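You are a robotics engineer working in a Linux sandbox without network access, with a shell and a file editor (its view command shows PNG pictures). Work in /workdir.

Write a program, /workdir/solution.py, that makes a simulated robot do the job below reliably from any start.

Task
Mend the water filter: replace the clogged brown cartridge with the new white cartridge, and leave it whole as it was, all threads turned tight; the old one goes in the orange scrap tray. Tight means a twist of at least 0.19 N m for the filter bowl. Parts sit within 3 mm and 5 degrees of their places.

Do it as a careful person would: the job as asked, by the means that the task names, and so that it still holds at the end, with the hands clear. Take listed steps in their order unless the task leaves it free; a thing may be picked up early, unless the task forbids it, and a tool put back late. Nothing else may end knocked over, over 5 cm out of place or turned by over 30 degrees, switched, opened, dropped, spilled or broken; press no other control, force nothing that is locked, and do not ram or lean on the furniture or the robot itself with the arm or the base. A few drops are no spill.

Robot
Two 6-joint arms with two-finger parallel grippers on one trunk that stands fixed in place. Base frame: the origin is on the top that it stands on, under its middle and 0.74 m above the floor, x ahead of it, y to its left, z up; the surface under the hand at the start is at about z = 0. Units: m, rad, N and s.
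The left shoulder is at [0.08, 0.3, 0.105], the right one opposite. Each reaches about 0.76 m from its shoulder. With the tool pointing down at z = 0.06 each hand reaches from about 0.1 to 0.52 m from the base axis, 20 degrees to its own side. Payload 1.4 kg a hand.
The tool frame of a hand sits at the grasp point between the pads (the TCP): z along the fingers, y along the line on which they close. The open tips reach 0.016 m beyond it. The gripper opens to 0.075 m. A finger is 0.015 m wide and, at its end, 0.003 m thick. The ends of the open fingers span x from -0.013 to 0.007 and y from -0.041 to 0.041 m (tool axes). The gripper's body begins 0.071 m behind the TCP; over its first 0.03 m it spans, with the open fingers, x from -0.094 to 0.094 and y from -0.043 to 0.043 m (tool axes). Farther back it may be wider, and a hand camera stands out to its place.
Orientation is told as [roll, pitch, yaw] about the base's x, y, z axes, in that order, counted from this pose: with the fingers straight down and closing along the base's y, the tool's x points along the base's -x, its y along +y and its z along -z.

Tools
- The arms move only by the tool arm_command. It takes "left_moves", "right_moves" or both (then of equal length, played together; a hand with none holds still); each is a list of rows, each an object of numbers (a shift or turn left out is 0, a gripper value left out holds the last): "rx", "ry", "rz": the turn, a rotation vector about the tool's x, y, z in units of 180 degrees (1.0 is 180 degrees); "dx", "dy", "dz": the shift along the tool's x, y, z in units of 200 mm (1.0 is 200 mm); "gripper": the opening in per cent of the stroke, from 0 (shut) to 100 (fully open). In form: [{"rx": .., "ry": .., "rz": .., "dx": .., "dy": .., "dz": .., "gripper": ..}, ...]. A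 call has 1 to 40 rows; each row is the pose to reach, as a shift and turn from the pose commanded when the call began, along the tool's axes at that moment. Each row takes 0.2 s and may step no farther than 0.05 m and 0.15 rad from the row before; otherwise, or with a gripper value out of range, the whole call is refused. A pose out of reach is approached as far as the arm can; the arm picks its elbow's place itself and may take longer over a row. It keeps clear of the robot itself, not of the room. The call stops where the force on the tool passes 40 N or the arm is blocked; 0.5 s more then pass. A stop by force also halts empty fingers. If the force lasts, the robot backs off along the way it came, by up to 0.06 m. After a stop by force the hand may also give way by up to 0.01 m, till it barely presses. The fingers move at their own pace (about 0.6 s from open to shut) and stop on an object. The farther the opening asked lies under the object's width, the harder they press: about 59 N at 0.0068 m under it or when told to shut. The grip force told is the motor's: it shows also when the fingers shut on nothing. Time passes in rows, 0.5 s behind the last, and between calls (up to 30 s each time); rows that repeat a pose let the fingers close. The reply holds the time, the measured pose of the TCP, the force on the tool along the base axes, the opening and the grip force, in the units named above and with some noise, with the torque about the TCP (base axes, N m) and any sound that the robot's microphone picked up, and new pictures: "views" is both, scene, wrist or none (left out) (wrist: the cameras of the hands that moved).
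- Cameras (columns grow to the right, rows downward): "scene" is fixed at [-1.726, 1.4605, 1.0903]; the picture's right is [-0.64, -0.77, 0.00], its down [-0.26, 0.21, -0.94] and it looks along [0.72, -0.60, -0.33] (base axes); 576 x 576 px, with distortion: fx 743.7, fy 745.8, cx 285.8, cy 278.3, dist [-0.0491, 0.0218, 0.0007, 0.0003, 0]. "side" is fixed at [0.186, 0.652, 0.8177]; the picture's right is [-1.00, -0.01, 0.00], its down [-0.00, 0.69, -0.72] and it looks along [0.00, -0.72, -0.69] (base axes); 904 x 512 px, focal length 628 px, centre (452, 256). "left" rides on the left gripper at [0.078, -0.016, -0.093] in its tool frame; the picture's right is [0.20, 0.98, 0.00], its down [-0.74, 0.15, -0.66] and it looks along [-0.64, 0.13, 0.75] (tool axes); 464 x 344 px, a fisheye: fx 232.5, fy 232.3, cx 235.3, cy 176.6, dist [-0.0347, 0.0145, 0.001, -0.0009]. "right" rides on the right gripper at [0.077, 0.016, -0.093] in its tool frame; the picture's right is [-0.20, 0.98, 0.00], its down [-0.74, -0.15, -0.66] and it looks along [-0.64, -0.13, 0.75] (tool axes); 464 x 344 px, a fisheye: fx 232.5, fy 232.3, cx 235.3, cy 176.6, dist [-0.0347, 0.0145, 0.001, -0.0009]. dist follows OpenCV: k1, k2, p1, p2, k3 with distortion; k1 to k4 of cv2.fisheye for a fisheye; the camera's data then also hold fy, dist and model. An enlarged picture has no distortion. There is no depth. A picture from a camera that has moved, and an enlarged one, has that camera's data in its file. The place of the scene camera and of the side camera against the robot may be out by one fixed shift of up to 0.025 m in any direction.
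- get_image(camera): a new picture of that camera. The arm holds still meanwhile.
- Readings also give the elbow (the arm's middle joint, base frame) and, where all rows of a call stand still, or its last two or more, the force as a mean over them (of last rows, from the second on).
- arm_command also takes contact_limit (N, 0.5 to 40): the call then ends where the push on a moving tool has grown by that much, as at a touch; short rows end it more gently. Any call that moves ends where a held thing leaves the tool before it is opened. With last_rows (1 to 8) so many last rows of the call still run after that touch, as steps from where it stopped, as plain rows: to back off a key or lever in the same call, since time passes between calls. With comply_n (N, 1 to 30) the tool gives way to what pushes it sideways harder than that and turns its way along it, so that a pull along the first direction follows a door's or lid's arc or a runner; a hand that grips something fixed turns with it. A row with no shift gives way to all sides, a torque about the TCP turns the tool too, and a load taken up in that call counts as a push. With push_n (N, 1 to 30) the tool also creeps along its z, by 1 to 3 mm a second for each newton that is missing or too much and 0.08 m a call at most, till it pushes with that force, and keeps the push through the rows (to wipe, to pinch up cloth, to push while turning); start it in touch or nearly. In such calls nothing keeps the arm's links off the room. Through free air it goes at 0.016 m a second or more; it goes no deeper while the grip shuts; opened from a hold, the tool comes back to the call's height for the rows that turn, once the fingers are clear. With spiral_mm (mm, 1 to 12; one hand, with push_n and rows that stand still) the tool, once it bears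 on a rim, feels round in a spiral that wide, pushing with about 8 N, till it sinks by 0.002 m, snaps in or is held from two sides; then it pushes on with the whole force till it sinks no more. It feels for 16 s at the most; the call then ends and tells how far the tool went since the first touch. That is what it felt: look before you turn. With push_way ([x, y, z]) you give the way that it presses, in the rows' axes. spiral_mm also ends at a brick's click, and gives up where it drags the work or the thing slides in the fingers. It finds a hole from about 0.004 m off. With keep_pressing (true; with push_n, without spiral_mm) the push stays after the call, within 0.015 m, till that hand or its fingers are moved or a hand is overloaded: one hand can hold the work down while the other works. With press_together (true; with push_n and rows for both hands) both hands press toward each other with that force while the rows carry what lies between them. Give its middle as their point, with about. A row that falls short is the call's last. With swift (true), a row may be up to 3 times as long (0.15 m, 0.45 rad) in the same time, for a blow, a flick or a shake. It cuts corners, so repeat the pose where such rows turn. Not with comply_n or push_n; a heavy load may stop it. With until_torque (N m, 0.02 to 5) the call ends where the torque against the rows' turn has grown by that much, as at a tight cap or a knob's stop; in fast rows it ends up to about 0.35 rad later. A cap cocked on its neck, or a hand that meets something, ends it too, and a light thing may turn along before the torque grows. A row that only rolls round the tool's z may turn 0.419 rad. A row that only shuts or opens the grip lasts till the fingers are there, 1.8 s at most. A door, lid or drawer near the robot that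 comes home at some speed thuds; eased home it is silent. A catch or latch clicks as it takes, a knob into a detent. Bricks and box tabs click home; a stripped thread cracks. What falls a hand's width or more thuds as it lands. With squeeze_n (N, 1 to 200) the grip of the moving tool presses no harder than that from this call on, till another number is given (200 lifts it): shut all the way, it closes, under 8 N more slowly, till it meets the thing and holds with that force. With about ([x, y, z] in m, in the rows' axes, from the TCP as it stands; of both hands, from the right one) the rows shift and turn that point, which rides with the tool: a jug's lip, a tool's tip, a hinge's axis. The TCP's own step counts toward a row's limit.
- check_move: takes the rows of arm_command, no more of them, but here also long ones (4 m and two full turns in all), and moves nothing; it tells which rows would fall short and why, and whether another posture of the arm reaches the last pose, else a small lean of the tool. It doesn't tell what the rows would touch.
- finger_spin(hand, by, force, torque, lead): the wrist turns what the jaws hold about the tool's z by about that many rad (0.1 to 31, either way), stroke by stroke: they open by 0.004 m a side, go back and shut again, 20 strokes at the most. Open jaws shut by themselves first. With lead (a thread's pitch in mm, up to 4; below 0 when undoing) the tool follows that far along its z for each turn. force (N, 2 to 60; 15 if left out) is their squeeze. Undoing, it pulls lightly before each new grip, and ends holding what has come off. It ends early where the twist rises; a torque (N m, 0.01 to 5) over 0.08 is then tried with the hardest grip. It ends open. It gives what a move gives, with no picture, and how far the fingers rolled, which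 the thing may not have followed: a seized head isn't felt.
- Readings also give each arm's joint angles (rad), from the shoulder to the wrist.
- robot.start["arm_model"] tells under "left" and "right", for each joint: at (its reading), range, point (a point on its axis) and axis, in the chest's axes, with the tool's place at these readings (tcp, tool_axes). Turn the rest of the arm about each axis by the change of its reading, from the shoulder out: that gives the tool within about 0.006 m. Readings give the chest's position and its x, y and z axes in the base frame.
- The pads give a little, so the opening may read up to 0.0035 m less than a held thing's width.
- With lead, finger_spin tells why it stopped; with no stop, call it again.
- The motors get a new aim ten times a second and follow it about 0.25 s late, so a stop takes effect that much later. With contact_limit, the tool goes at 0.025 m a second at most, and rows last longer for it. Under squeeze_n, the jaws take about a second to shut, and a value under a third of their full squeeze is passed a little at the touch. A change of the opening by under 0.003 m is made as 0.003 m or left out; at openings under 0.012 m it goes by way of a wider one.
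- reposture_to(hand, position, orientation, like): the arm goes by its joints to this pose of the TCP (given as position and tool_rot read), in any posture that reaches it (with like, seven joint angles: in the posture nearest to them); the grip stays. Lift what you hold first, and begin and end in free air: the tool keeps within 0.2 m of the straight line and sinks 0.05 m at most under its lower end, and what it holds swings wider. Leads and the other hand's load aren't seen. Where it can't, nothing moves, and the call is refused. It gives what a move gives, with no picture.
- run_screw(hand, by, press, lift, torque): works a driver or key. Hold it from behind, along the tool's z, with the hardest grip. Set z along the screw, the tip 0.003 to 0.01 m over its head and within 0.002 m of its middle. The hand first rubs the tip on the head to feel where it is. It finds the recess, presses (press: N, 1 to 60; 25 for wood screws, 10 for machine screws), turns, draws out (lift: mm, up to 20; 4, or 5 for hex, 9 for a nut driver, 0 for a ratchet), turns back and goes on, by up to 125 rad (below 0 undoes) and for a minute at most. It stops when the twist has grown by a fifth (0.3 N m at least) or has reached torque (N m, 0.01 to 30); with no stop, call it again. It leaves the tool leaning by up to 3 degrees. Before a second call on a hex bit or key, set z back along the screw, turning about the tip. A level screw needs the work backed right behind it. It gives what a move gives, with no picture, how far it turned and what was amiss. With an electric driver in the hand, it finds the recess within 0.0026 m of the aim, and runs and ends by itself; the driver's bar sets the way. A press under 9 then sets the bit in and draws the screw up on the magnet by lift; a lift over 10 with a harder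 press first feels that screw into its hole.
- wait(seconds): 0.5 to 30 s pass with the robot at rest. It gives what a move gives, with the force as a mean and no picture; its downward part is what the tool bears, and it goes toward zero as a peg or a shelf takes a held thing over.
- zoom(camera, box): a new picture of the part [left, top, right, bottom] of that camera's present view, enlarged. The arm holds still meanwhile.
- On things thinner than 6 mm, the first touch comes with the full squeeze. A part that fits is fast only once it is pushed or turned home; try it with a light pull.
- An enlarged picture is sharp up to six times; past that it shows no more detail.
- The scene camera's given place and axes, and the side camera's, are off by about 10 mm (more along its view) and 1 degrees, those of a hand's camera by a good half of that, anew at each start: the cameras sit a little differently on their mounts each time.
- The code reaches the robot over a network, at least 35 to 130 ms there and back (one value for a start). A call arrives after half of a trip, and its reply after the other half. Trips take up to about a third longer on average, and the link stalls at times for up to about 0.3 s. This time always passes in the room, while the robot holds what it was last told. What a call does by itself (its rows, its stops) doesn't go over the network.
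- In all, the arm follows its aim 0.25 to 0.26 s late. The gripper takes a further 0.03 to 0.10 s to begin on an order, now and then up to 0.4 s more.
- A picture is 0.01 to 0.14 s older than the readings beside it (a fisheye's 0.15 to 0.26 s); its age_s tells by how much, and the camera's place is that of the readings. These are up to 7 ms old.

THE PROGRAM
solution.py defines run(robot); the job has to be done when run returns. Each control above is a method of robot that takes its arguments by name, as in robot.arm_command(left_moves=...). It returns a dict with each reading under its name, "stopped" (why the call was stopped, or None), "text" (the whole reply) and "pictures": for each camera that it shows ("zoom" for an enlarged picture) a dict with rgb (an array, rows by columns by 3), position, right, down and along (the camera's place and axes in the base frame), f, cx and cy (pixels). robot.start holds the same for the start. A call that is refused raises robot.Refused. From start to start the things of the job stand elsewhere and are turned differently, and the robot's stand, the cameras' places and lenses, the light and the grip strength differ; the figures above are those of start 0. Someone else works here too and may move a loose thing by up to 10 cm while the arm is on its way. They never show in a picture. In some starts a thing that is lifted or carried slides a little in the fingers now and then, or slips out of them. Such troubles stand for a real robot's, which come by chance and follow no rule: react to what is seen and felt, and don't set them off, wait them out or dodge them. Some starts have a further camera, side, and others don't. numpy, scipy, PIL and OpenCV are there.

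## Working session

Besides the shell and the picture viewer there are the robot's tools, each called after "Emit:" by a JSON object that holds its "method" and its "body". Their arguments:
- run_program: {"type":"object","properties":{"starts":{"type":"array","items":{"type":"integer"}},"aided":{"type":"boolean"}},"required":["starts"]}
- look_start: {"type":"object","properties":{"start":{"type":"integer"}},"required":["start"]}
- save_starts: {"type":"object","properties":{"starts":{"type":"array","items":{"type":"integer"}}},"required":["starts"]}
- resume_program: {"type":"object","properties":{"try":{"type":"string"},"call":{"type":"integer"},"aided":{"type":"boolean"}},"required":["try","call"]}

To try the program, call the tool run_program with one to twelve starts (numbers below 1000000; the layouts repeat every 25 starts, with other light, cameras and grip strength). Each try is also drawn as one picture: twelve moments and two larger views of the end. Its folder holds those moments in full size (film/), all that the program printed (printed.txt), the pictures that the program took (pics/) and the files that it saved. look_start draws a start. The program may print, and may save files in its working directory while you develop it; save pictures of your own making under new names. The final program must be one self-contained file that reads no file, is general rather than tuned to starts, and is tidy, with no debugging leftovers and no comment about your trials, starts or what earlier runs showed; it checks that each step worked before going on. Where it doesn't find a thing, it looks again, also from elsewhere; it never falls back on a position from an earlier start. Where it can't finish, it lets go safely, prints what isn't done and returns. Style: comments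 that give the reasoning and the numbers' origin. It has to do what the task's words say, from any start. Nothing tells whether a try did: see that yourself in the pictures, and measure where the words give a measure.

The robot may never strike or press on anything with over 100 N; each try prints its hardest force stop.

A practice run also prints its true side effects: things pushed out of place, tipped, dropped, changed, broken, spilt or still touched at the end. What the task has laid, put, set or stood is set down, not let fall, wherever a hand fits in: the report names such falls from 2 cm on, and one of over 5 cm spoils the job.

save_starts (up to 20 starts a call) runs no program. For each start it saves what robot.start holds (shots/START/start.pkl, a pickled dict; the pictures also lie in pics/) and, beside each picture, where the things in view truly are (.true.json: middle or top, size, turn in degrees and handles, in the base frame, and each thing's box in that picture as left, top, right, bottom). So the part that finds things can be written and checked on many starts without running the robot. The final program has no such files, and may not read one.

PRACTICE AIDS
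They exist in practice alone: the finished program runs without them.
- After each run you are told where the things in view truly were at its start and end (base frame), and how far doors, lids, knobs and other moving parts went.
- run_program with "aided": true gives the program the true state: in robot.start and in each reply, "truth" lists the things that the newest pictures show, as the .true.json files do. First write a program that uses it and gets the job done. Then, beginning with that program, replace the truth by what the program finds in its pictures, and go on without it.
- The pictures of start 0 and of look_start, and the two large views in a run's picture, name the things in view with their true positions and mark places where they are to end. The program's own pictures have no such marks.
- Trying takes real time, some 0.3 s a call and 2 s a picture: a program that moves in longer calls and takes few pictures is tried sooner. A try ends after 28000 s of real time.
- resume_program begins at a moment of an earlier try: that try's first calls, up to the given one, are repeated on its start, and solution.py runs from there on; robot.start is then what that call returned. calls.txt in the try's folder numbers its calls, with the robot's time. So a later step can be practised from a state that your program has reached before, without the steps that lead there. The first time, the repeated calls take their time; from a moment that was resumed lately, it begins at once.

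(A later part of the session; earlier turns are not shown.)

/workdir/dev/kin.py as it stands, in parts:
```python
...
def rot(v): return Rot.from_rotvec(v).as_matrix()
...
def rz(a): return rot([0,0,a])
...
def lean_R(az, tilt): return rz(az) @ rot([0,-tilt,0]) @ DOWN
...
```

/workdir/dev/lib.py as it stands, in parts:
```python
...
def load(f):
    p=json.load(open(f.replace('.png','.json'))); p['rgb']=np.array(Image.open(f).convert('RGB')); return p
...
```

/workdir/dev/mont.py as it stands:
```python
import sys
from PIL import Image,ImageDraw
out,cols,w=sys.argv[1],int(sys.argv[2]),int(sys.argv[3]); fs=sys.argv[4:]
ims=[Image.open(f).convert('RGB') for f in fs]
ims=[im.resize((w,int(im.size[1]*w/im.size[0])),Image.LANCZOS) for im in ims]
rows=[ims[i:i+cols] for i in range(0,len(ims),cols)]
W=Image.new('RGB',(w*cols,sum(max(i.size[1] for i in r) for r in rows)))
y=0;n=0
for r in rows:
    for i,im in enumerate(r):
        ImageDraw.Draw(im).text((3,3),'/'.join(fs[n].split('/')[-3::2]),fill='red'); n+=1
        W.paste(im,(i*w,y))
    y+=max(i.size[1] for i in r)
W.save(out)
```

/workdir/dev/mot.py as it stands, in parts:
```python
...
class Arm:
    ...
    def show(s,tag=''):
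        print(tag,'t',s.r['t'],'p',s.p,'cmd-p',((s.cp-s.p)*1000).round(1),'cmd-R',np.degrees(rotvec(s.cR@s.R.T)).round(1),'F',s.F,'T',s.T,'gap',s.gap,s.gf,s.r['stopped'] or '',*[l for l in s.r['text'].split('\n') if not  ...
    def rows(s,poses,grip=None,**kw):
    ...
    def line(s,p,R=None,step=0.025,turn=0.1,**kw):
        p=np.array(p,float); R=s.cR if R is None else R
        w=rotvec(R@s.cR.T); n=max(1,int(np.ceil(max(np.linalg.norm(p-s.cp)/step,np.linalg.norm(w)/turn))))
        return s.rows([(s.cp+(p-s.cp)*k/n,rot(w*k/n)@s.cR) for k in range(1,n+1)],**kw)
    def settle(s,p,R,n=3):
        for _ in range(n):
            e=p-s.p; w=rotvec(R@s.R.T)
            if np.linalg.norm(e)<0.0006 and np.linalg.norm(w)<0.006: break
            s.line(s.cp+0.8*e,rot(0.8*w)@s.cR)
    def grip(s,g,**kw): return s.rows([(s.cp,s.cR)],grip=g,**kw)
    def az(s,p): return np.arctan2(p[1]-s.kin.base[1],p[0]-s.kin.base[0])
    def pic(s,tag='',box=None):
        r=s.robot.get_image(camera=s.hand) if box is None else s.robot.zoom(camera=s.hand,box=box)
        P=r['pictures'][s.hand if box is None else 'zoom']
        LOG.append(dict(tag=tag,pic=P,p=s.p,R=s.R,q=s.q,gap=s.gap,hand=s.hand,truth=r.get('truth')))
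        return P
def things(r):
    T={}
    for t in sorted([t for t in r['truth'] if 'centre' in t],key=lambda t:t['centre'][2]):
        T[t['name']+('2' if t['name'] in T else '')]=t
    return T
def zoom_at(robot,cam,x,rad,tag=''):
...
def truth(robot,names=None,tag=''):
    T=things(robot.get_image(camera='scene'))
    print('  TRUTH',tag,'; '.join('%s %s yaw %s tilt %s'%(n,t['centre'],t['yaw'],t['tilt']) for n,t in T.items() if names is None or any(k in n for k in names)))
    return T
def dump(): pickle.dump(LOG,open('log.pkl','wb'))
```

View /workdir/pics/m.png

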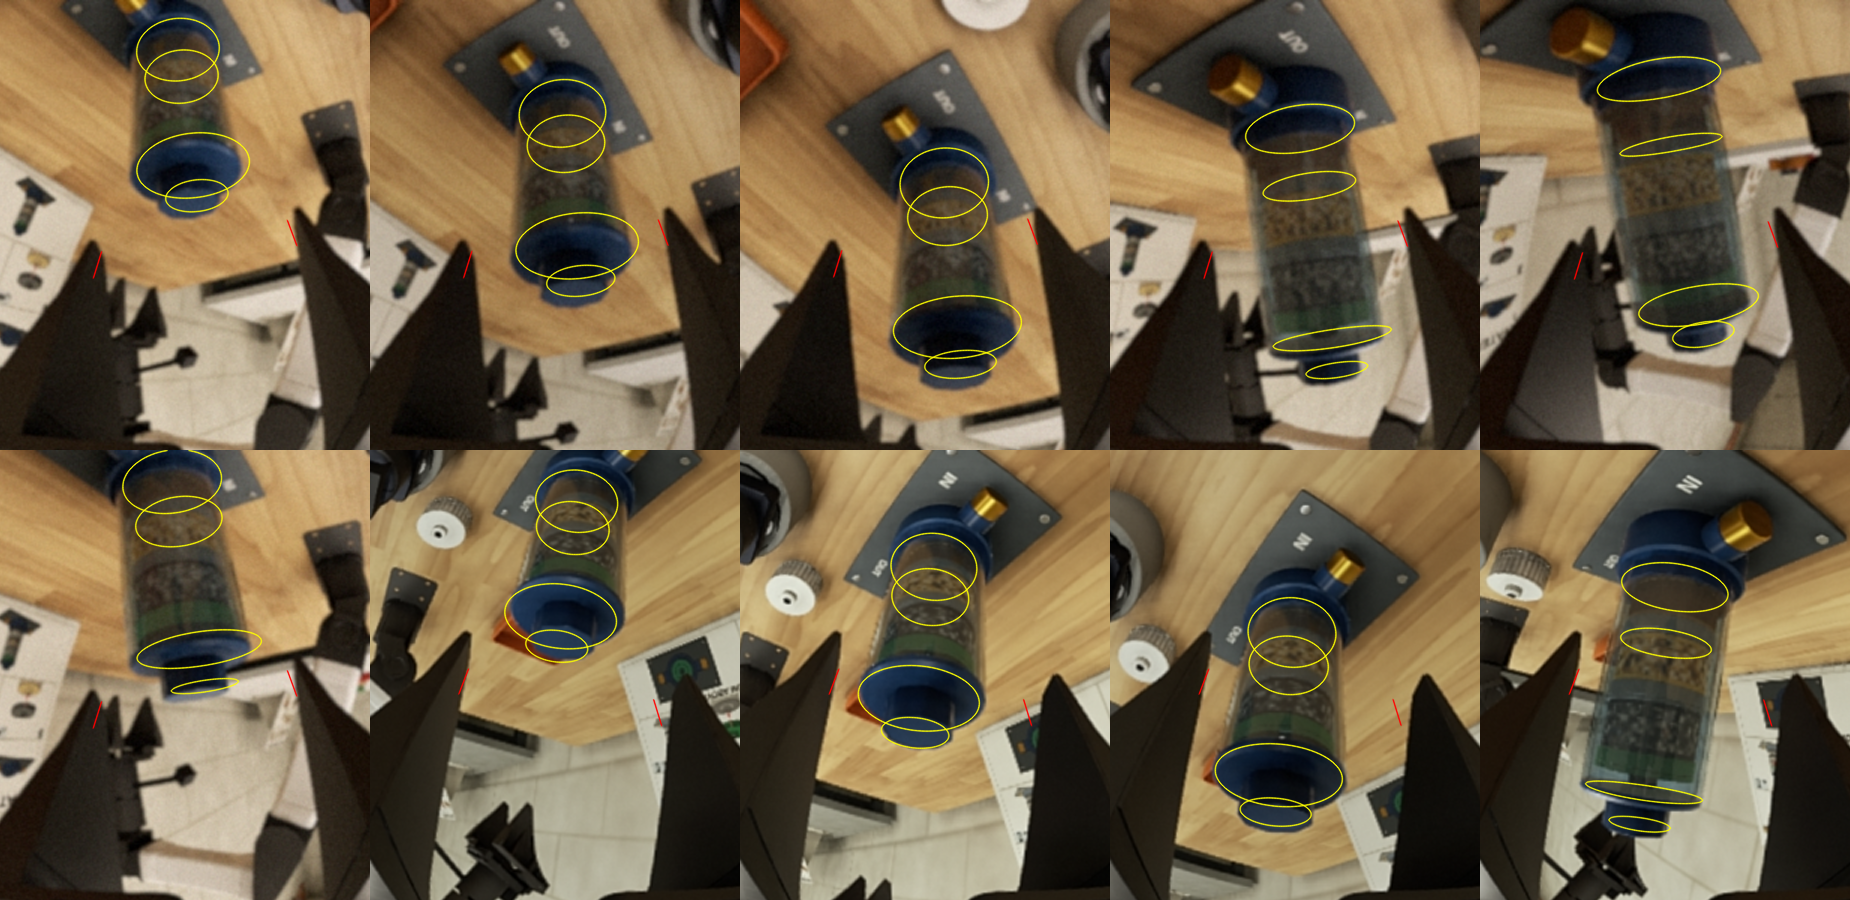

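```bash
cd /workdir; cat > dev/e2.py <<'E'
Z=np.array([0,0,1.])
def turn(A,c,ang,pitch=0.0,n=None,**kw):
    n=n or int(np.ceil(abs(ang)/0.09)); p0,R0=A.cp.copy(),A.cR.copy()
    return A.rows([(c+rz(ang*k/n)@(p0-c)+Z*pitch*ang*k/n/2/np.pi,rz(ang*k/n)@R0) for k in range(1,n+1)],**kw)
def run(robot):
    T=things(robot.start); c=np.array(T['filter bowl']['centre']); c[2]=0
    A=Arm(robot,'right'); B=Arm(robot,'left'); az=A.az(c)
    A.line([0.3,A.p[1],0.16],lean_R(0,0.3)); A.line([0.3,A.p[1],0.25],lean_R(0,0.6))
    B.line([0.3,0.3,0.2],lean_R(0,0.6)); B.line([0.33,0.2,0.2],lean_R(-1.9,0.8)); B.show('B')
    a0=np.radians(45)
    R=lean_R(a0,np.radians(40)); u=rz(a0)@[1,0,0]
    A.line(c+0.23*Z-0.03*u,R); A.settle(c+0.23*Z-0.03*u,R); A.pic('above'); 
    p=c+0.178*Z-0.004*u
    A.line(p,R); A.settle(p,R); A.show('at'); A.pic('at'); A.pic('at',[120,40,360,240]); B.pic('B'); B.pic('B',[150,80,330,260])
    zoom_at(robot,'scene',p,0.08); zoom_at(robot,'side',p,0.08)
    A.grip(0,squeeze_n=30); A.show('shut'); A.pic('shut',[120,40,360,240]); B.pic('B',[150,80,330,260])
    zoom_at(robot,'scene',p,0.08); zoom_at(robot,'side',p,0.08)
    A.line(A.p,A.R); A.show('relax')
    truth(robot,['bowl'])
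    for s in range(3):
        p0,R0=A.cp.copy(),A.cR.copy()
        for k in range(9 if s==0 else 3):
            turn(A,c,np.radians(10 if s==0 else 30)); A.show('turn'); truth(robot,['bowl'])
        A.grip(100); A.line(A.cp+0.004*Z); turn(A,c,np.radians(-90)); A.line(A.cp-0.003*Z); A.show('back'); A.grip(0); A.show('shut')
    A.grip(100)
    dump()
E
cat dev/kin.py dev/mot.py dev/e2.py > solution.py
```

```text
(no output)
```

Emit:
{"method": "run_program", "body": {"starts": [6], "aided": true}}

```text
start 6: the program ran to its end; ended at 70 s after 72 calls; force stops 0; side effects: wf bowl is still touched; picture: runs/006_start6/film.png
truly, at the start (base frame, m): white cartridge middle [0.07, -0.084, 0.016], turned 20.0 degrees; mesh screen middle [0.165, 0.03, 0.076], turned -90.0 degrees; resin cartridge middle [0.165, 0.03, 0.093], turned -90.0 degrees; mesh screen middle [0.165, 0.03, 0.111], turned -90.0 degrees; carbon cartridge middle [0.165, 0.03, 0.128], turned -90.0 degrees; top strainer middle [0.165, 0.03, 0.146], turned -90.0 degrees; filter bowl middle [0.165, 0.03, 0.107], turned -90.0 degrees; clogged brown cartridge middle [0.165, 0.03, 0.058], turned -90.0 degrees; orange scrap tray top [0.249, -0.182, 0.004], turned 90.0 degrees; orange scrap tray middle [0.249, -0.182, 0.014], turned 90.0 degrees; filter leaflet middle [0.503, -0.001, 0.133], turned -94.0 degrees
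truly, at the end (base frame, m): white cartridge middle [0.07, -0.084, 0.016], turned 20.0 degrees; mesh screen middle [0.165, 0.03, 0.076], turned -90.0 degrees; resin cartridge middle [0.165, 0.03, 0.093], turned -90.0 degrees; mesh screen middle [0.165, 0.03, 0.111], turned -90.0 degrees; carbon cartridge middle [0.165, 0.03, 0.128], turned -90.0 degrees; top strainer middle [0.165, 0.03, 0.146], turned -90.0 degrees; filter bowl middle [0.165, 0.03, 0.108], turned 141.0 degrees; clogged brown cartridge middle [0.165, 0.03, 0.058], turned -90.0 degrees; orange scrap tray top [0.249, -0.182, 0.004], turned 90.0 degrees; orange scrap tray middle [0.249, -0.182, 0.014], turned 90.0 degrees; filter leaflet middle [0.503, -0.001, 0.133], turned -94.0 degrees
 T [ 0.   -0.16 -0.09] gap 0.0664 30.9 
  TRUTH  filter bowl [0.165, 0.03, 0.107] yaw -22.0 tilt 0
turn t 30.9 p [0.1739 0.0254 0.1758] cmd-p [-3.9  3.3  0.3] cmd-R [0.8 1.3 1.5] F [-1.4 -5.9  0.8] T [ 0.08 -0.26 -0.06] gap 0.0664 31.2 
  TRUTH  filter bowl [0.165, 0.03, 0.107] yaw -11.0 tilt 0
turn t 32.0 p [0.1746 0.0262 0.1759] cmd-p [-4.5  3.4  0.2] cmd-R [1.  1.5 1.1] F [-3.  -4.9  0.2] T [ 0.19 -0.41 -0.07] gap 0.0664 31.7 
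  TRUTH  filter bowl [0.165, 0.03, 0.107] yaw -1.0 tilt 0
back t 38.7 p [0.1635 0.0251 0.1791] cmd-p [ 1.1 -0.2 -2. ] cmd-R [-0.2 -0.2 -0.6] F [0.2 0.  1.8] T [-0.05  0.01  0.06] gap 0.0751 0.0 
shut t 39.9 p [0.1647 0.0235 0.1785] cmd-p [-0.1  1.4 -1.4] cmd-R [ 0.3  0.2 -0.1] F [ 0.  -1.1  4. ] T [0.06 0.17 0.07] gap 0.0656 31.3 
turn t 41.8 p [0.1688 0.0221 0.1782] cmd-p [-1.6  3.3 -1.1] cmd-R [0.5 0.1 2.4] F [-0.7 -1.6  6.2] T [-0.04  0.15 -0.07] gap 0.0653 30.3 
  TRUTH  filter bowl [0.165, 0.03, 0.107] yaw 9.0 tilt 0
turn t 43.7 p [0.1715 0.0231 0.1779] cmd-p [-2.3  4.  -0.8] cmd-R [0.6 0.5 2.4] F [-0.3 -5.1  3.3] T [-0.06  0.08 -0.11] gap 0.0653 30.5 
  TRUTH  filter bowl [0.165, 0.03, 0.108] yaw 38.0 tilt 0
turn t 45.6 p [0.1742 0.0256 0.1784] cmd-p [-4.1  4.  -1.3] cmd-R [1.1 1.2 1.6] F [-1.3 -5.3  5.3] T [-0.03 -0.17 -0.11] gap 0.0653 30.5 
  TRUTH  filter bowl [0.165, 0.03, 0.108] yaw 69.0 tilt 0
back t 52.6 p [0.1642 0.0258 0.1788] cmd-p [ 0.4 -0.9 -0.7] cmd-R [-0.1  0.  -0.4] F [-0.3  1.7  1.5] T [-0.04  0.02  0.06] gap 0.0751 0.1 
shut t 53.8 p [0.1659 0.0236 0.1782] cmd-p [-1.3  1.3 -0.1] cmd-R [ 0.6  0.4 -0. ] F [-0.3 -0.2  2.1] T [0.01 0.05 0.  ] gap 0.0659 31.0 
turn t 55.6 p [0.1702 0.0221 0.1777] cmd-p [-3.   3.3  0.4] cmd-R [0.5 0.4 1.6] F [-0.3  1.7  3.9] T [-0.13 -0.07 -0.06] gap 0.0659 31.8 
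  TRUTH  filter bowl [0.165, 0.03, 0.108] yaw 88.0 tilt 0
turn t 57.5 p [0.1733 0.0236 0.1777] cmd-p [-4.1  3.5  0.4] cmd-R [1.  0.8 1.9] F [-0.9 -2.2  0.4] T [-0.03 -0.15 -0.07] gap 0.0659 31.5 
  TRUTH  filter bowl [0.165, 0.03, 0.108] yaw 118.0 tilt 0
turn t 59.5 p [0.1752 0.0263 0.1778] cmd-p [-5.1  3.3  0.3] cmd-R [1.2 1.5 1.2] F [-1.7 -5.1  0. ] T [ 0.11 -0.31 -0.08] gap 0.0659 31.1 
  TRUTH  filter bowl [0.165, 0.03, 0.108] yaw 148.0 tilt 0
back t 66.4 p [0.1651 0.0294 0.1845] cmd-p [-0.5 -4.5 -5.4] cmd-R [-1.2  0.5 -0.4] F [-0.1  2.1  6.7] T [-0.18 -0.11  0.  ] gap 0.0748 0.1 
shut t 69.2 p [0.1683 0.0266 0.1845] cmd-p [-3.7 -1.7 -5.4] cmd-R [-1.1  0.9  1.3] F [ 0.5 -2.6  3. ] T [0.35 0.1  0.04] gap 0.0338 26.0
```

```bash
cd /workdir; head -22 runs/006_start6/printed.txt; python3 dev/mont.py pics/m.png 4 464 $(ls runs/006_start6/pics/*.png | tail -n +5 | head -11)
```

```text
B t 8.8 p [0.3246 0.2215 0.1974] cmd-p [  5.4 -21.5   2.6] cmd-R [ -2.8  -1.2 -22.4] F [-2.5 -0.4 -1.8] T [0.05 0.01 0.  ] gap 0.0751 0.0 
at t 18.5 p [0.1625 0.0272 0.177 ] cmd-p [-1.5  6.1  2.6] cmd-R [1.6 0.5 0.2] F [ 1.8 -5.1 -3. ] T [ 0.06  0.03 -0.01] gap 0.0751 0.0 
shut t 20.4 p [0.1646 0.0249 0.1761] cmd-p [-3.6  8.4  3.5] cmd-R [2.2 0.9 0.5] F [ 2.  -1.1  0.5] T [-0.14 -0.05 -0.11] gap 0.0664 31.5 
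relax t 21.7 p [0.1656 0.0241 0.1764] cmd-p [-1.   0.8 -0.3] cmd-R [0.1 0.3 0.1] F [ 0.1 -0.6  0.2] T [ 0.05  0.03 -0.03] gap 0.0664 30.8 
  TRUTH  filter bowl [0.165, 0.03, 0.107] yaw -90.0 tilt 0
turn t 22.8 p [0.1678 0.0231 0.1762] cmd-p [-2.3  1.8 -0.1] cmd-R [0.  0.2 2.8] F [0.1 2.9 2.6] T [-0.03 -0.03 -0.39] gap 0.0664 31.3 
  TRUTH  filter bowl [0.165, 0.03, 0.107] yaw -82.0 tilt 0
turn t 24.0 p [0.1686 0.0226 0.1762] cmd-p [-2.2  2.5 -0.1] cmd-R [0.  0.2 2.4] F [0.1 2.8 1.7] T [-0.09  0.05 -0.22] gap 0.0664 31.5 
  TRUTH  filter bowl [0.165, 0.03, 0.107] yaw -72.0 tilt 0
turn t 25.1 p [0.1693 0.0229 0.176 ] cmd-p [-2.1  2.5  0.1] cmd-R [0.5 0.1 2.1] F [0.6 1.4 3.4] T [-0.05  0.11 -0.13] gap 0.0664 30.6 
  TRUTH  filter bowl [0.165, 0.03, 0.107] yaw -61.0 tilt 0
turn t 26.2 p [0.1709 0.0232 0.1759] cmd-p [-2.9  2.6  0.2] cmd-R [0.6 0.2 1.9] F [-1.  -4.5 -0.9] T [ 0.04 -0.04 -0.1 ] gap 0.0664 31.0 
  TRUTH  filter bowl [0.165, 0.03, 0.107] yaw -51.0 tilt 0
turn t 27.5 p [0.1714 0.0235 0.1759] cmd-p [-2.8  2.9  0.2] cmd-R [0.3 0.4 1.6] F [-0.6 -2.6  0.8] T [-0.06 -0.03 -0.1 ] gap 0.0664 31.1 
  TRUTH  filter bowl [0.165, 0.03, 0.107] yaw -41.0 tilt 0
turn t 28.6 p [0.1724 0.024  0.1759] cmd-p [-3.2  3.1  0.2] cmd-R [0.8 0.7 2. ] F [-1.1 -4.   0.5] T [-0.04 -0.1  -0.06] gap 0.0664 31.0 
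  TRUTH  filter bowl [0.165, 0.03, 0.107] yaw -32.0 tilt 0
turn t 29.7 p [0.1728 0.0247 0.1757] cmd-p [-3.1  3.2  0.4] cmd-R [0.8 0.9 1.9] F [-2.6 -5.   0.2] T [ 0.   -0.16 -0.09] gap 0.0664 30.9 
  TRUTH  filter bowl [0.165, 0.03, 0.107] yaw -22.0 tilt 0
turn t 30.9 p [0.1739 0.0254 0.1758] cmd-p [-3.9  3.3  0.3] cmd-R [0.8 1.3 1.5] F [-1.4 -5.9  0.8] T [ 0.08 -0.26 -0.06] gap 0.0664 31.2 
  TRUTH  filter bowl [0.165, 0.03, 0.107] yaw -11.0 tilt 0
turn t 32.0 p [0.1746 0.0262 0.1759] cmd-p [-4.5  3.4  0.2] cmd-R [1.  1.5 1.1] F [-3.  -4.9  0.2] T [ 0.19 -0.41 -0.07] gap 0.0664 31.7 
```

View /workdir/pics/m.png

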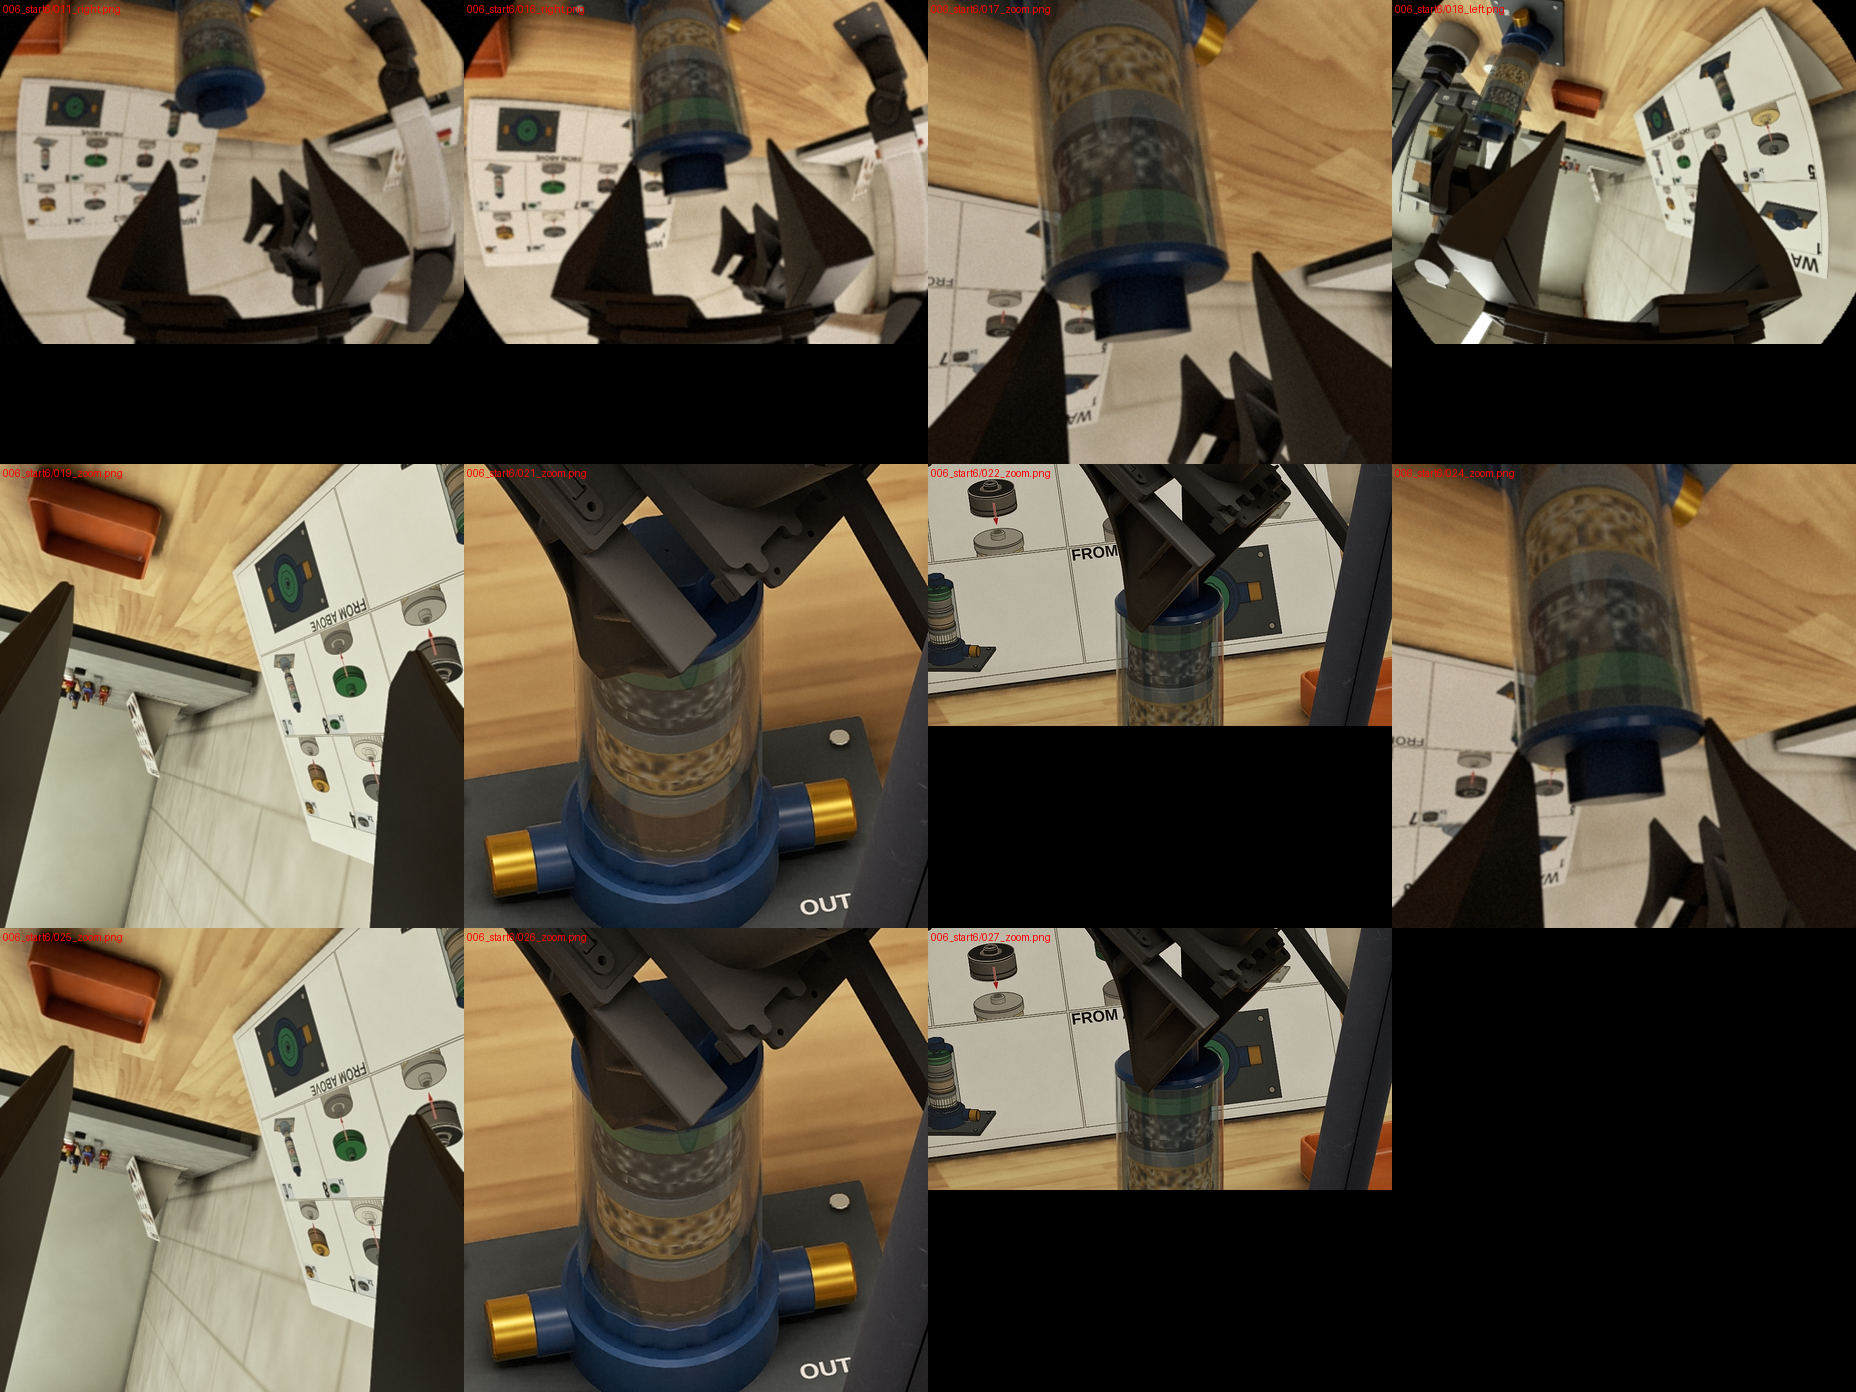

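```bash
cd /workdir; cat > dev/e3.py <<'E'
import os
Z=np.array([0,0,1.])
def turn(A,c,ang,pitch=0.0,n=None,**kw):
    n=n or int(np.ceil(abs(ang)/0.12)); p0,R0=A.cp.copy(),A.cR.copy()
    return A.rows([(c+rz(ang*k/n)@(p0-c)+Z*pitch*ang*k/n/2/np.pi,rz(ang*k/n)@R0) for k in range(1,n+1)],**kw)
def run(robot):
    print(os.getcwd(),os.path.exists('/workdir/dev/kin.py'))
    T=things(robot.start); c=np.array(T['filter bowl']['centre']); c[2]=0
    A=Arm(robot,'right'); B=Arm(robot,'left'); az=A.az(c)
    A.line([0.3,A.p[1],0.16],lean_R(0,0.3)); A.line([0.3,A.p[1],0.25],lean_R(0,0.6))
    a0=np.radians(35)
    R=lean_R(a0,np.radians(42)); u=rz(a0)@[1,0,0]
    A.line(c+0.23*Z-0.03*u,R)
    p=c+0.188*Z-0.004*u
    A.line(p,R); A.settle(p,R); A.show('at'); A.pic('at',[120,40,360,240])
    A.grip(0,squeeze_n=30); A.show('shut'); A.pic('shut',[120,40,360,240])
    zoom_at(robot,'side',p,0.08)
    A.line(A.p,A.R); A.show('relax')
    z0=0.107
    for s in range(24):
        turn(A,c,np.radians(90),0.002); A.show('turn')
        A.line(A.cp+0.006*Z); A.show('pull'); t=truth(robot,['bowl'])['filter bowl']
        if t['centre'][2]>z0+0.003: break
        z0=t['centre'][2]
        A.line(A.cp-0.006*Z)
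        A.grip(70); turn(A,c,np.radians(-90)); A.grip(0); A.show('shut')
    zoom_at(robot,'side',c+0.05*Z,0.06); zoom_at(robot,'scene',c+0.05*Z,0.06)
    dump()
E
cat dev/kin.py dev/mot.py dev/e3.py > solution.py
```

```text
(no output)
```

Emit:
{"method": "run_program", "body": {"starts": [6], "aided": true}}

```text
start 6: the program ran to its end; ended at 154 s after 101 calls; force stops 0; side effects: wf bowl is still touched; picture: runs/007_start6/film.png
truly, at the start (base frame, m): white cartridge middle [0.07, -0.084, 0.016], turned 20.0 degrees; mesh screen middle [0.165, 0.03, 0.076], turned -90.0 degrees; resin cartridge middle [0.165, 0.03, 0.093], turned -90.0 degrees; mesh screen middle [0.165, 0.03, 0.111], turned -90.0 degrees; carbon cartridge middle [0.165, 0.03, 0.128], turned -90.0 degrees; top strainer middle [0.165, 0.03, 0.146], turned -90.0 degrees; filter bowl middle [0.165, 0.03, 0.107], turned -90.0 degrees; clogged brown cartridge middle [0.165, 0.03, 0.058], turned -90.0 degrees; orange scrap tray top [0.249, -0.182, 0.004], turned 90.0 degrees; orange scrap tray middle [0.249, -0.182, 0.014], turned 90.0 degrees; filter leaflet middle [0.503, -0.001, 0.133], turned -94.0 degrees
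truly, at the end (base frame, m): white cartridge middle [0.07, -0.084, 0.016], turned 20.0 degrees; mesh screen middle [0.165, 0.03, 0.076], turned -90.0 degrees; resin cartridge middle [0.165, 0.03, 0.093], turned -90.0 degrees; mesh screen middle [0.165, 0.03, 0.111], turned -90.0 degrees; carbon cartridge middle [0.165, 0.031, 0.128], turned -89.0 degrees; top strainer middle [0.165, 0.031, 0.146], turned -89.0 degrees; filter bowl middle [0.163, 0.031, 0.119], turned -17.0 degrees; clogged brown cartridge middle [0.165, 0.03, 0.058], turned -90.0 degrees; orange scrap tray top [0.249, -0.182, 0.004], turned 90.0 degrees; orange scrap tray middle [0.249, -0.182, 0.014], turned 90.0 degrees; filter leaflet middle [0.503, -0.001, 0.133], turned -94.0 degrees
11.7] T [ 0.2   0.16 -0.07] gap 0.0335 30.1 
  TRUTH  filter bowl [0.165, 0.03, 0.111] yaw -105.0 tilt 0
shut t 104.4 p [0.1653 0.0243 0.1917] cmd-p [-1.   0.3 -0.9] cmd-R [ 0.   0.3 -0.3] F [ 1.7 -3.5 -0.8] T [ 0.1  -0.01  0.08] gap 0.0338 31.6 
turn t 107.8 p [0.1739 0.0253 0.1906] cmd-p [-3.5  4.   0.7] cmd-R [1.5 0.2 2.6] F [-0.7 -3.1  0.8] T [-0.31  0.05 -0.08] gap 0.0335 30.5 
pull t 108.6 p [0.174  0.0255 0.1917] cmd-p [-3.6  3.8  5.6] cmd-R [1.8 0.5 1. ] F [ -2.9  -3.1 -11.5] T [ 0.21  0.07 -0.05] gap 0.0335 30.3 
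  TRUTH  filter bowl [0.165, 0.03, 0.111] yaw -15.0 tilt 0
shut t 115.6 p [0.1654 0.0243 0.1918] cmd-p [-1.1  0.3 -0.5] cmd-R [ 0.2  0.3 -0.2] F [ 0.9 -1.9  0.5] T [0.14 0.09 0.07] gap 0.034 31.6 
turn t 119.1 p [0.1738 0.0257 0.1908] cmd-p [-3.4  3.6  1. ] cmd-R [1.5 0.3 2. ] F [-1.1 -3.2  1. ] T [-0.32  0.04 -0.08] gap 0.0335 30.4 
pull t 119.9 p [0.1744 0.0254 0.1916] cmd-p [-4.   3.9  6.2] cmd-R [1.6 0.5 1.1] F [ -2.   -2.2 -11.3] T [ 0.13  0.   -0.09] gap 0.0335 30.3 
  TRUTH  filter bowl [0.165, 0.03, 0.112] yaw 74.0 tilt 0
shut t 127.0 p [0.1646 0.0235 0.1921] cmd-p [-0.3  1.1 -0.3] cmd-R [ 0.1  0.3 -0.2] F [-0.2  3.   3.2] T [-0.13  0.1  -0.02] gap 0.034 31.6 
turn t 130.4 p [0.1742 0.0246 0.1913] cmd-p [-3.8  4.7  1. ] cmd-R [1.8 0.2 3. ] F [-0.8 -4.   2.2] T [-0.34  0.18 -0.09] gap 0.0338 29.7 
pull t 131.2 p [0.1742 0.0243 0.1923] cmd-p [-3.8  5.   6. ] cmd-R [2.  0.5 1.5] F [ -3.2  -1.9 -12.4] T [ 0.11  0.11 -0.08] gap 0.0335 29.0 
  TRUTH  filter bowl [0.165, 0.03, 0.112] yaw 164.0 tilt 0
shut t 138.3 p [0.165  0.0242 0.1934] cmd-p [-0.7  0.4 -1.1] cmd-R [ 0.2  0.4 -0.2] F [0.2 3.7 5.6] T [-0.15  0.04  0.06] gap 0.034 31.7 
turn t 141.7 p [0.1738 0.0251 0.1921] cmd-p [-3.4  4.2  0.7] cmd-R [1.5 0.  2.6] F [-1.5 -3.4  2.5] T [-0.28  0.07 -0.14] gap 0.0338 30.0 
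pull t 142.5 p [0.174  0.0251 0.1932] cmd-p [-3.6  4.2  5.6] cmd-R [1.6 0.3 1. ] F [ -3.   -3.3 -11.8] T [0.23 0.   0.01] gap 0.0338 30.5 
  TRUTH  filter bowl [0.165, 0.03, 0.113] yaw -106.0 tilt 0
shut t 149.5 p [0.1662 0.0241 0.1937] cmd-p [-1.9  0.5 -0.9] cmd-R [ 0.   0.3 -0.2] F [ 0.1 -3.6  0.1] T [-0.07 -0.08  0.01] gap 0.034 31.1 
turn t 152.9 p [0.1735 0.0286 0.1929] cmd-p [-3.1  0.7  0.4] cmd-R [0.7 0.5 2. ] F [-2.7 -2.8  0.3] T [-0.02 -0.03 -0.06] gap 0.0338 30.8 
pull t 153.7 p [0.173  0.0276 0.1985] cmd-p [-2.6  1.7  0.8] cmd-R [0.3 0.8 0.6] F [-3.4 -2.3 -4.5] T [-0.03 -0.06 -0.05] gap 0.0338 31.3 
  TRUTH  filter bowl [0.163, 0.031, 0.119] yaw -17.0 tilt 2
```

```bash
cd /workdir; d=$(ls -d runs/* | tail -1); head -20 $d/printed.txt; tail -3 $d/calls.txt; python3 dev/mont.py pics/m.png 3 600 $d/pics/*zoom.png
```

```text
/workdir/runs/007_start6 True
at t 9.8 p [0.1606 0.0311 0.1878] cmd-p [-0.1 -1.  -0.6] cmd-R [-0.4  0.1 -0. ] F [-0.4 -3.4 -2.7] T [ 0.03 -0.03 -0.04] gap 0.0751 0.0 
shut t 12.4 p [0.1643 0.0246 0.1868] cmd-p [-3.8  5.5  0.4] cmd-R [1.4 1.2 0.6] F [ 1.  -2.9  0.3] T [-0.06 -0.21 -0.16] gap 0.0343 25.7 
relax t 13.4 p [0.1651 0.0239 0.1871] cmd-p [-0.8  0.7 -0.3] cmd-R [0.1 0.2 0. ] F [-0.6 -0.9 -0.3] T [ 0.01  0.01 -0.05] gap 0.0343 31.3 
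turn t 17.0 p [0.1734 0.0251 0.1861] cmd-p [-3.   4.2  1.2] cmd-R [1.4 0.2 2.5] F [-0.5 -3.9  0. ] T [-0.13  0.37 -0.11] gap 0.034 29.7 
pull t 17.8 p [0.1739 0.0251 0.187 ] cmd-p [-3.5  4.2  6.3] cmd-R [1.7 0.5 1.4] F [ -1.2  -2.9 -11. ] T [ 0.07  0.19 -0.05] gap 0.034 30.1 
  TRUTH  filter bowl [0.165, 0.03, 0.107] yaw -4.0 tilt 0
shut t 24.8 p [0.1652 0.0244 0.1876] cmd-p [-0.9  0.2 -0.3] cmd-R [ 0.1  0.3 -0.4] F [ 1.1 -3.8 -0.5] T [0.04 0.01 0.1 ] gap 0.034 26.2 
turn t 28.2 p [0.1734 0.0254 0.1868] cmd-p [-3.   3.9  1. ] cmd-R [1.8 0.5 2.7] F [-0.6 -3.1  0.9] T [-0.26  0.18 -0.09] gap 0.0338 30.3 
pull t 29.0 p [0.1739 0.0254 0.1878] cmd-p [-3.5  3.9  6. ] cmd-R [1.7 0.6 1.4] F [ -1.8  -2.3 -10.6] T [ 0.08  0.1  -0.1 ] gap 0.0338 30.0 
  TRUTH  filter bowl [0.165, 0.03, 0.108] yaw 83.0 tilt 0
shut t 36.4 p [0.165  0.0238 0.1881] cmd-p [-0.7  0.8 -0.3] cmd-R [ 0.1  0.2 -0.2] F [ 0.9 -2.7 -0.4] T [-0.09 -0.05 -0.06] gap 0.0338 31.4 
turn t 39.8 p [0.1739 0.0247 0.1872] cmd-p [-3.5  4.6  1.1] cmd-R [1.4 0.6 2.4] F [-0.2 -4.6  0.4] T [-0.14 -0.01 -0.07] gap 0.0338 31.1 
pull t 40.6 p [0.1743 0.0248 0.1881] cmd-p [-3.9  4.5  6.2] cmd-R [1.5 0.7 1. ] F [ -3.7  -2.7 -10.8] T [ 0.15 -0.12 -0.08] gap 0.0335 31.3 
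  TRUTH  filter bowl [0.165, 0.03, 0.108] yaw 170.0 tilt 0
shut t 47.7 p [0.1647 0.0243 0.1896] cmd-p [-0.4  0.3 -1.3] cmd-R [ 0.1  0.2 -0.1] F [ 1.2 -3.7  0.2] T [0.04 0.15 0.12] gap 0.0335 26.1 
turn t 51.1 p [0.1737 0.0249 0.1886] cmd-p [-3.3  4.4  0.2] cmd-R [1.5 0.4 2.7] F [-0.1 -3.8  3.5] T [-0.3   0.12 -0.1 ] gap 0.0335 31.4 
pull t 52.1 p [0.1745 0.0248 0.1897] cmd-p [-4.1  4.5  5.1] cmd-R [1.7 0.6 1. ] F [-3.3 -3.2 -9.4] T [ 0.18  0.   -0.05] gap 0.0335 30.7 
  TRUTH  filter bowl [0.165, 0.03, 0.109] yaw -102.0 tilt 0
shut t 59.0 p [0.1651 0.0238 0.1893] cmd-p [-0.8  0.8 -0.5] cmd-R [-0.   0.4 -0.3] F [-0.4  3.7  4.1] T [-0.22 -0.05 -0.05] gap 0.0335 25.8 
99 153.8 s get_image
100 153.9 s zoom
101 154.0 s zoom
```

View /workdir/pics/m.png

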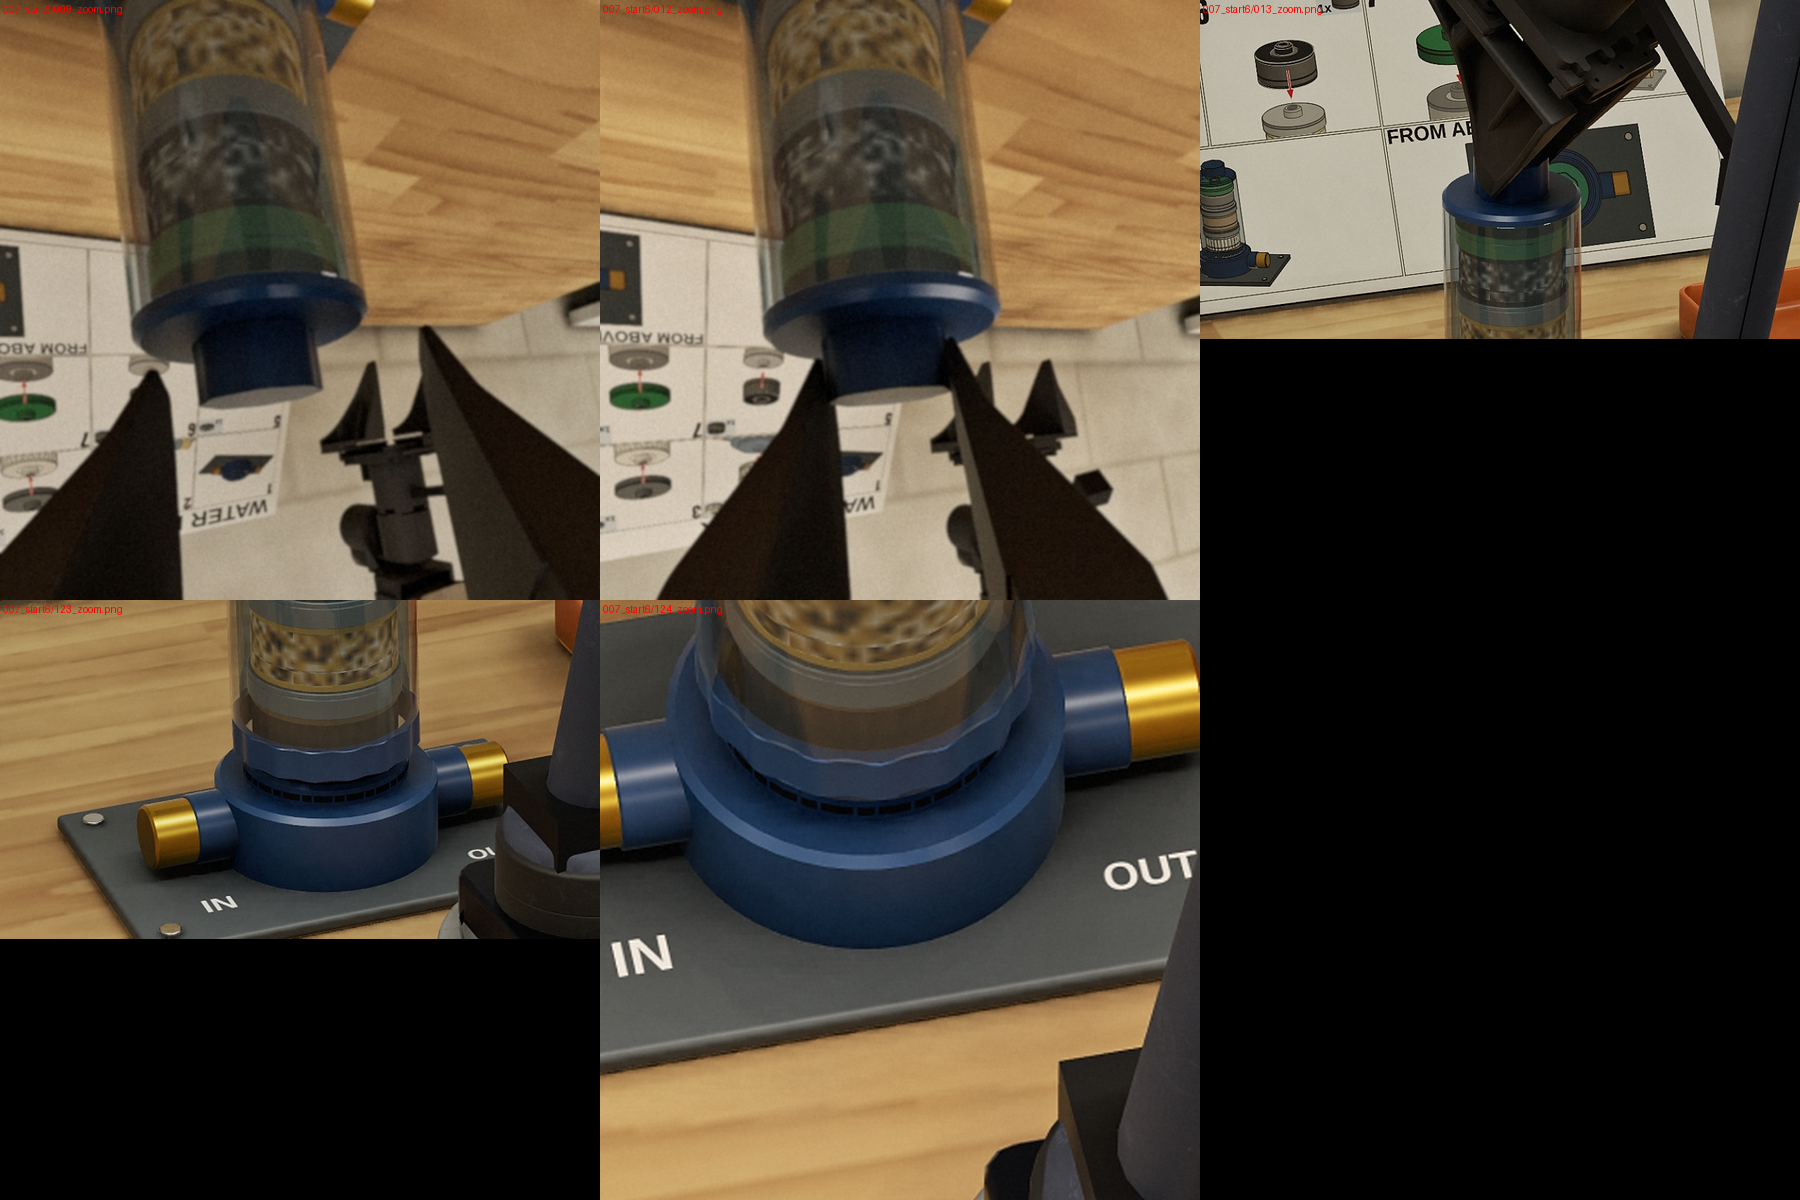

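```bash
cd /workdir; cat > dev/e4.py <<'E'
Z=np.array([0,0,1.])
def run(robot):
    print(robot.start.keys())
    S=pickle.load(open('/workdir/shots/6/start.pkl','rb'))
    robot.start['pictures']=S['pictures']; robot.start['arm_model']=S['arm_model']
    c=np.array([0.165,0.03,0])
    A=Arm(robot,'right'); B=Arm(robot,'left')
    A.cp+=np.array([-2.6,1.7,0.8])/1000; A.cR=rot(np.radians([0.3,0.8,0.6]))@A.R
    A.line(A.cp+[0.002,-0.001,0]); A.show(); truth(robot,['bowl','top'])
    for k in range(6):
        A.line(A.cp+0.022*Z,step=0.006); A.show(); truth(robot,['bowl','top'])
    A.pic('held'); zoom_at(robot,'side',c+0.17*Z,0.07); 
    R=A.cR.copy()
    B.line([0.3,0.3,0.16],lean_R(0,0.3)); B.line([0.3,0.3,0.2],lean_R(0,0.6)); 
    azb=B.az(c); u=rz(azb)@[1,0,0]
    A.line([0.33,-0.07,0.32],rz(-1.2)@R); A.show(); truth(robot,['bowl'])
    A.line([0.33,-0.07,0.17]); A.show(); truth(robot,['bowl'])
    for k in range(10):
        A.line(A.cp-0.003*Z); A.show(); 
        if A.cp[2]-A.p[2]<-0.003: break
    truth(robot,['bowl'])
    A.grip(100); A.line(A.cp+0.05*Z); truth(robot,['bowl']); A.pic('bowl')
    A.line([0.3,-0.15,0.25]);
    az=A.az(c); u=rz(az)@[1,0,0]
    for tilt,back,z in ((30,0.06,0.2),(42,0.06,0.1),(42,0.0,0.089)):
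        R=lean_R(az,np.radians(tilt)); p=c-back*u+z*Z+[0,-0.005,0]
        A.line(p,R); A.settle(p,R); A.show(); A.pic('stack'); A.pic('stack',[130,30,330,230]); A.pic('stack',[160,10,300,150]); A.pic('stack',[160,110,300,250])
    zoom_at(robot,'side',c+0.1*Z,0.06); zoom_at(robot,'scene',c+0.1*Z,0.06); truth(robot)
    dump()
E
cat dev/kin.py dev/mot.py dev/e4.py > solution.py; grep -n "" runs/007_start6/calls.txt | tail -6
```

```text
96:96 149.5 s arm_command
97:97 152.9 s arm_command
98:98 153.7 s arm_command
99:99 153.8 s get_image
100:100 153.9 s zoom
101:101 154.0 s zoom
```

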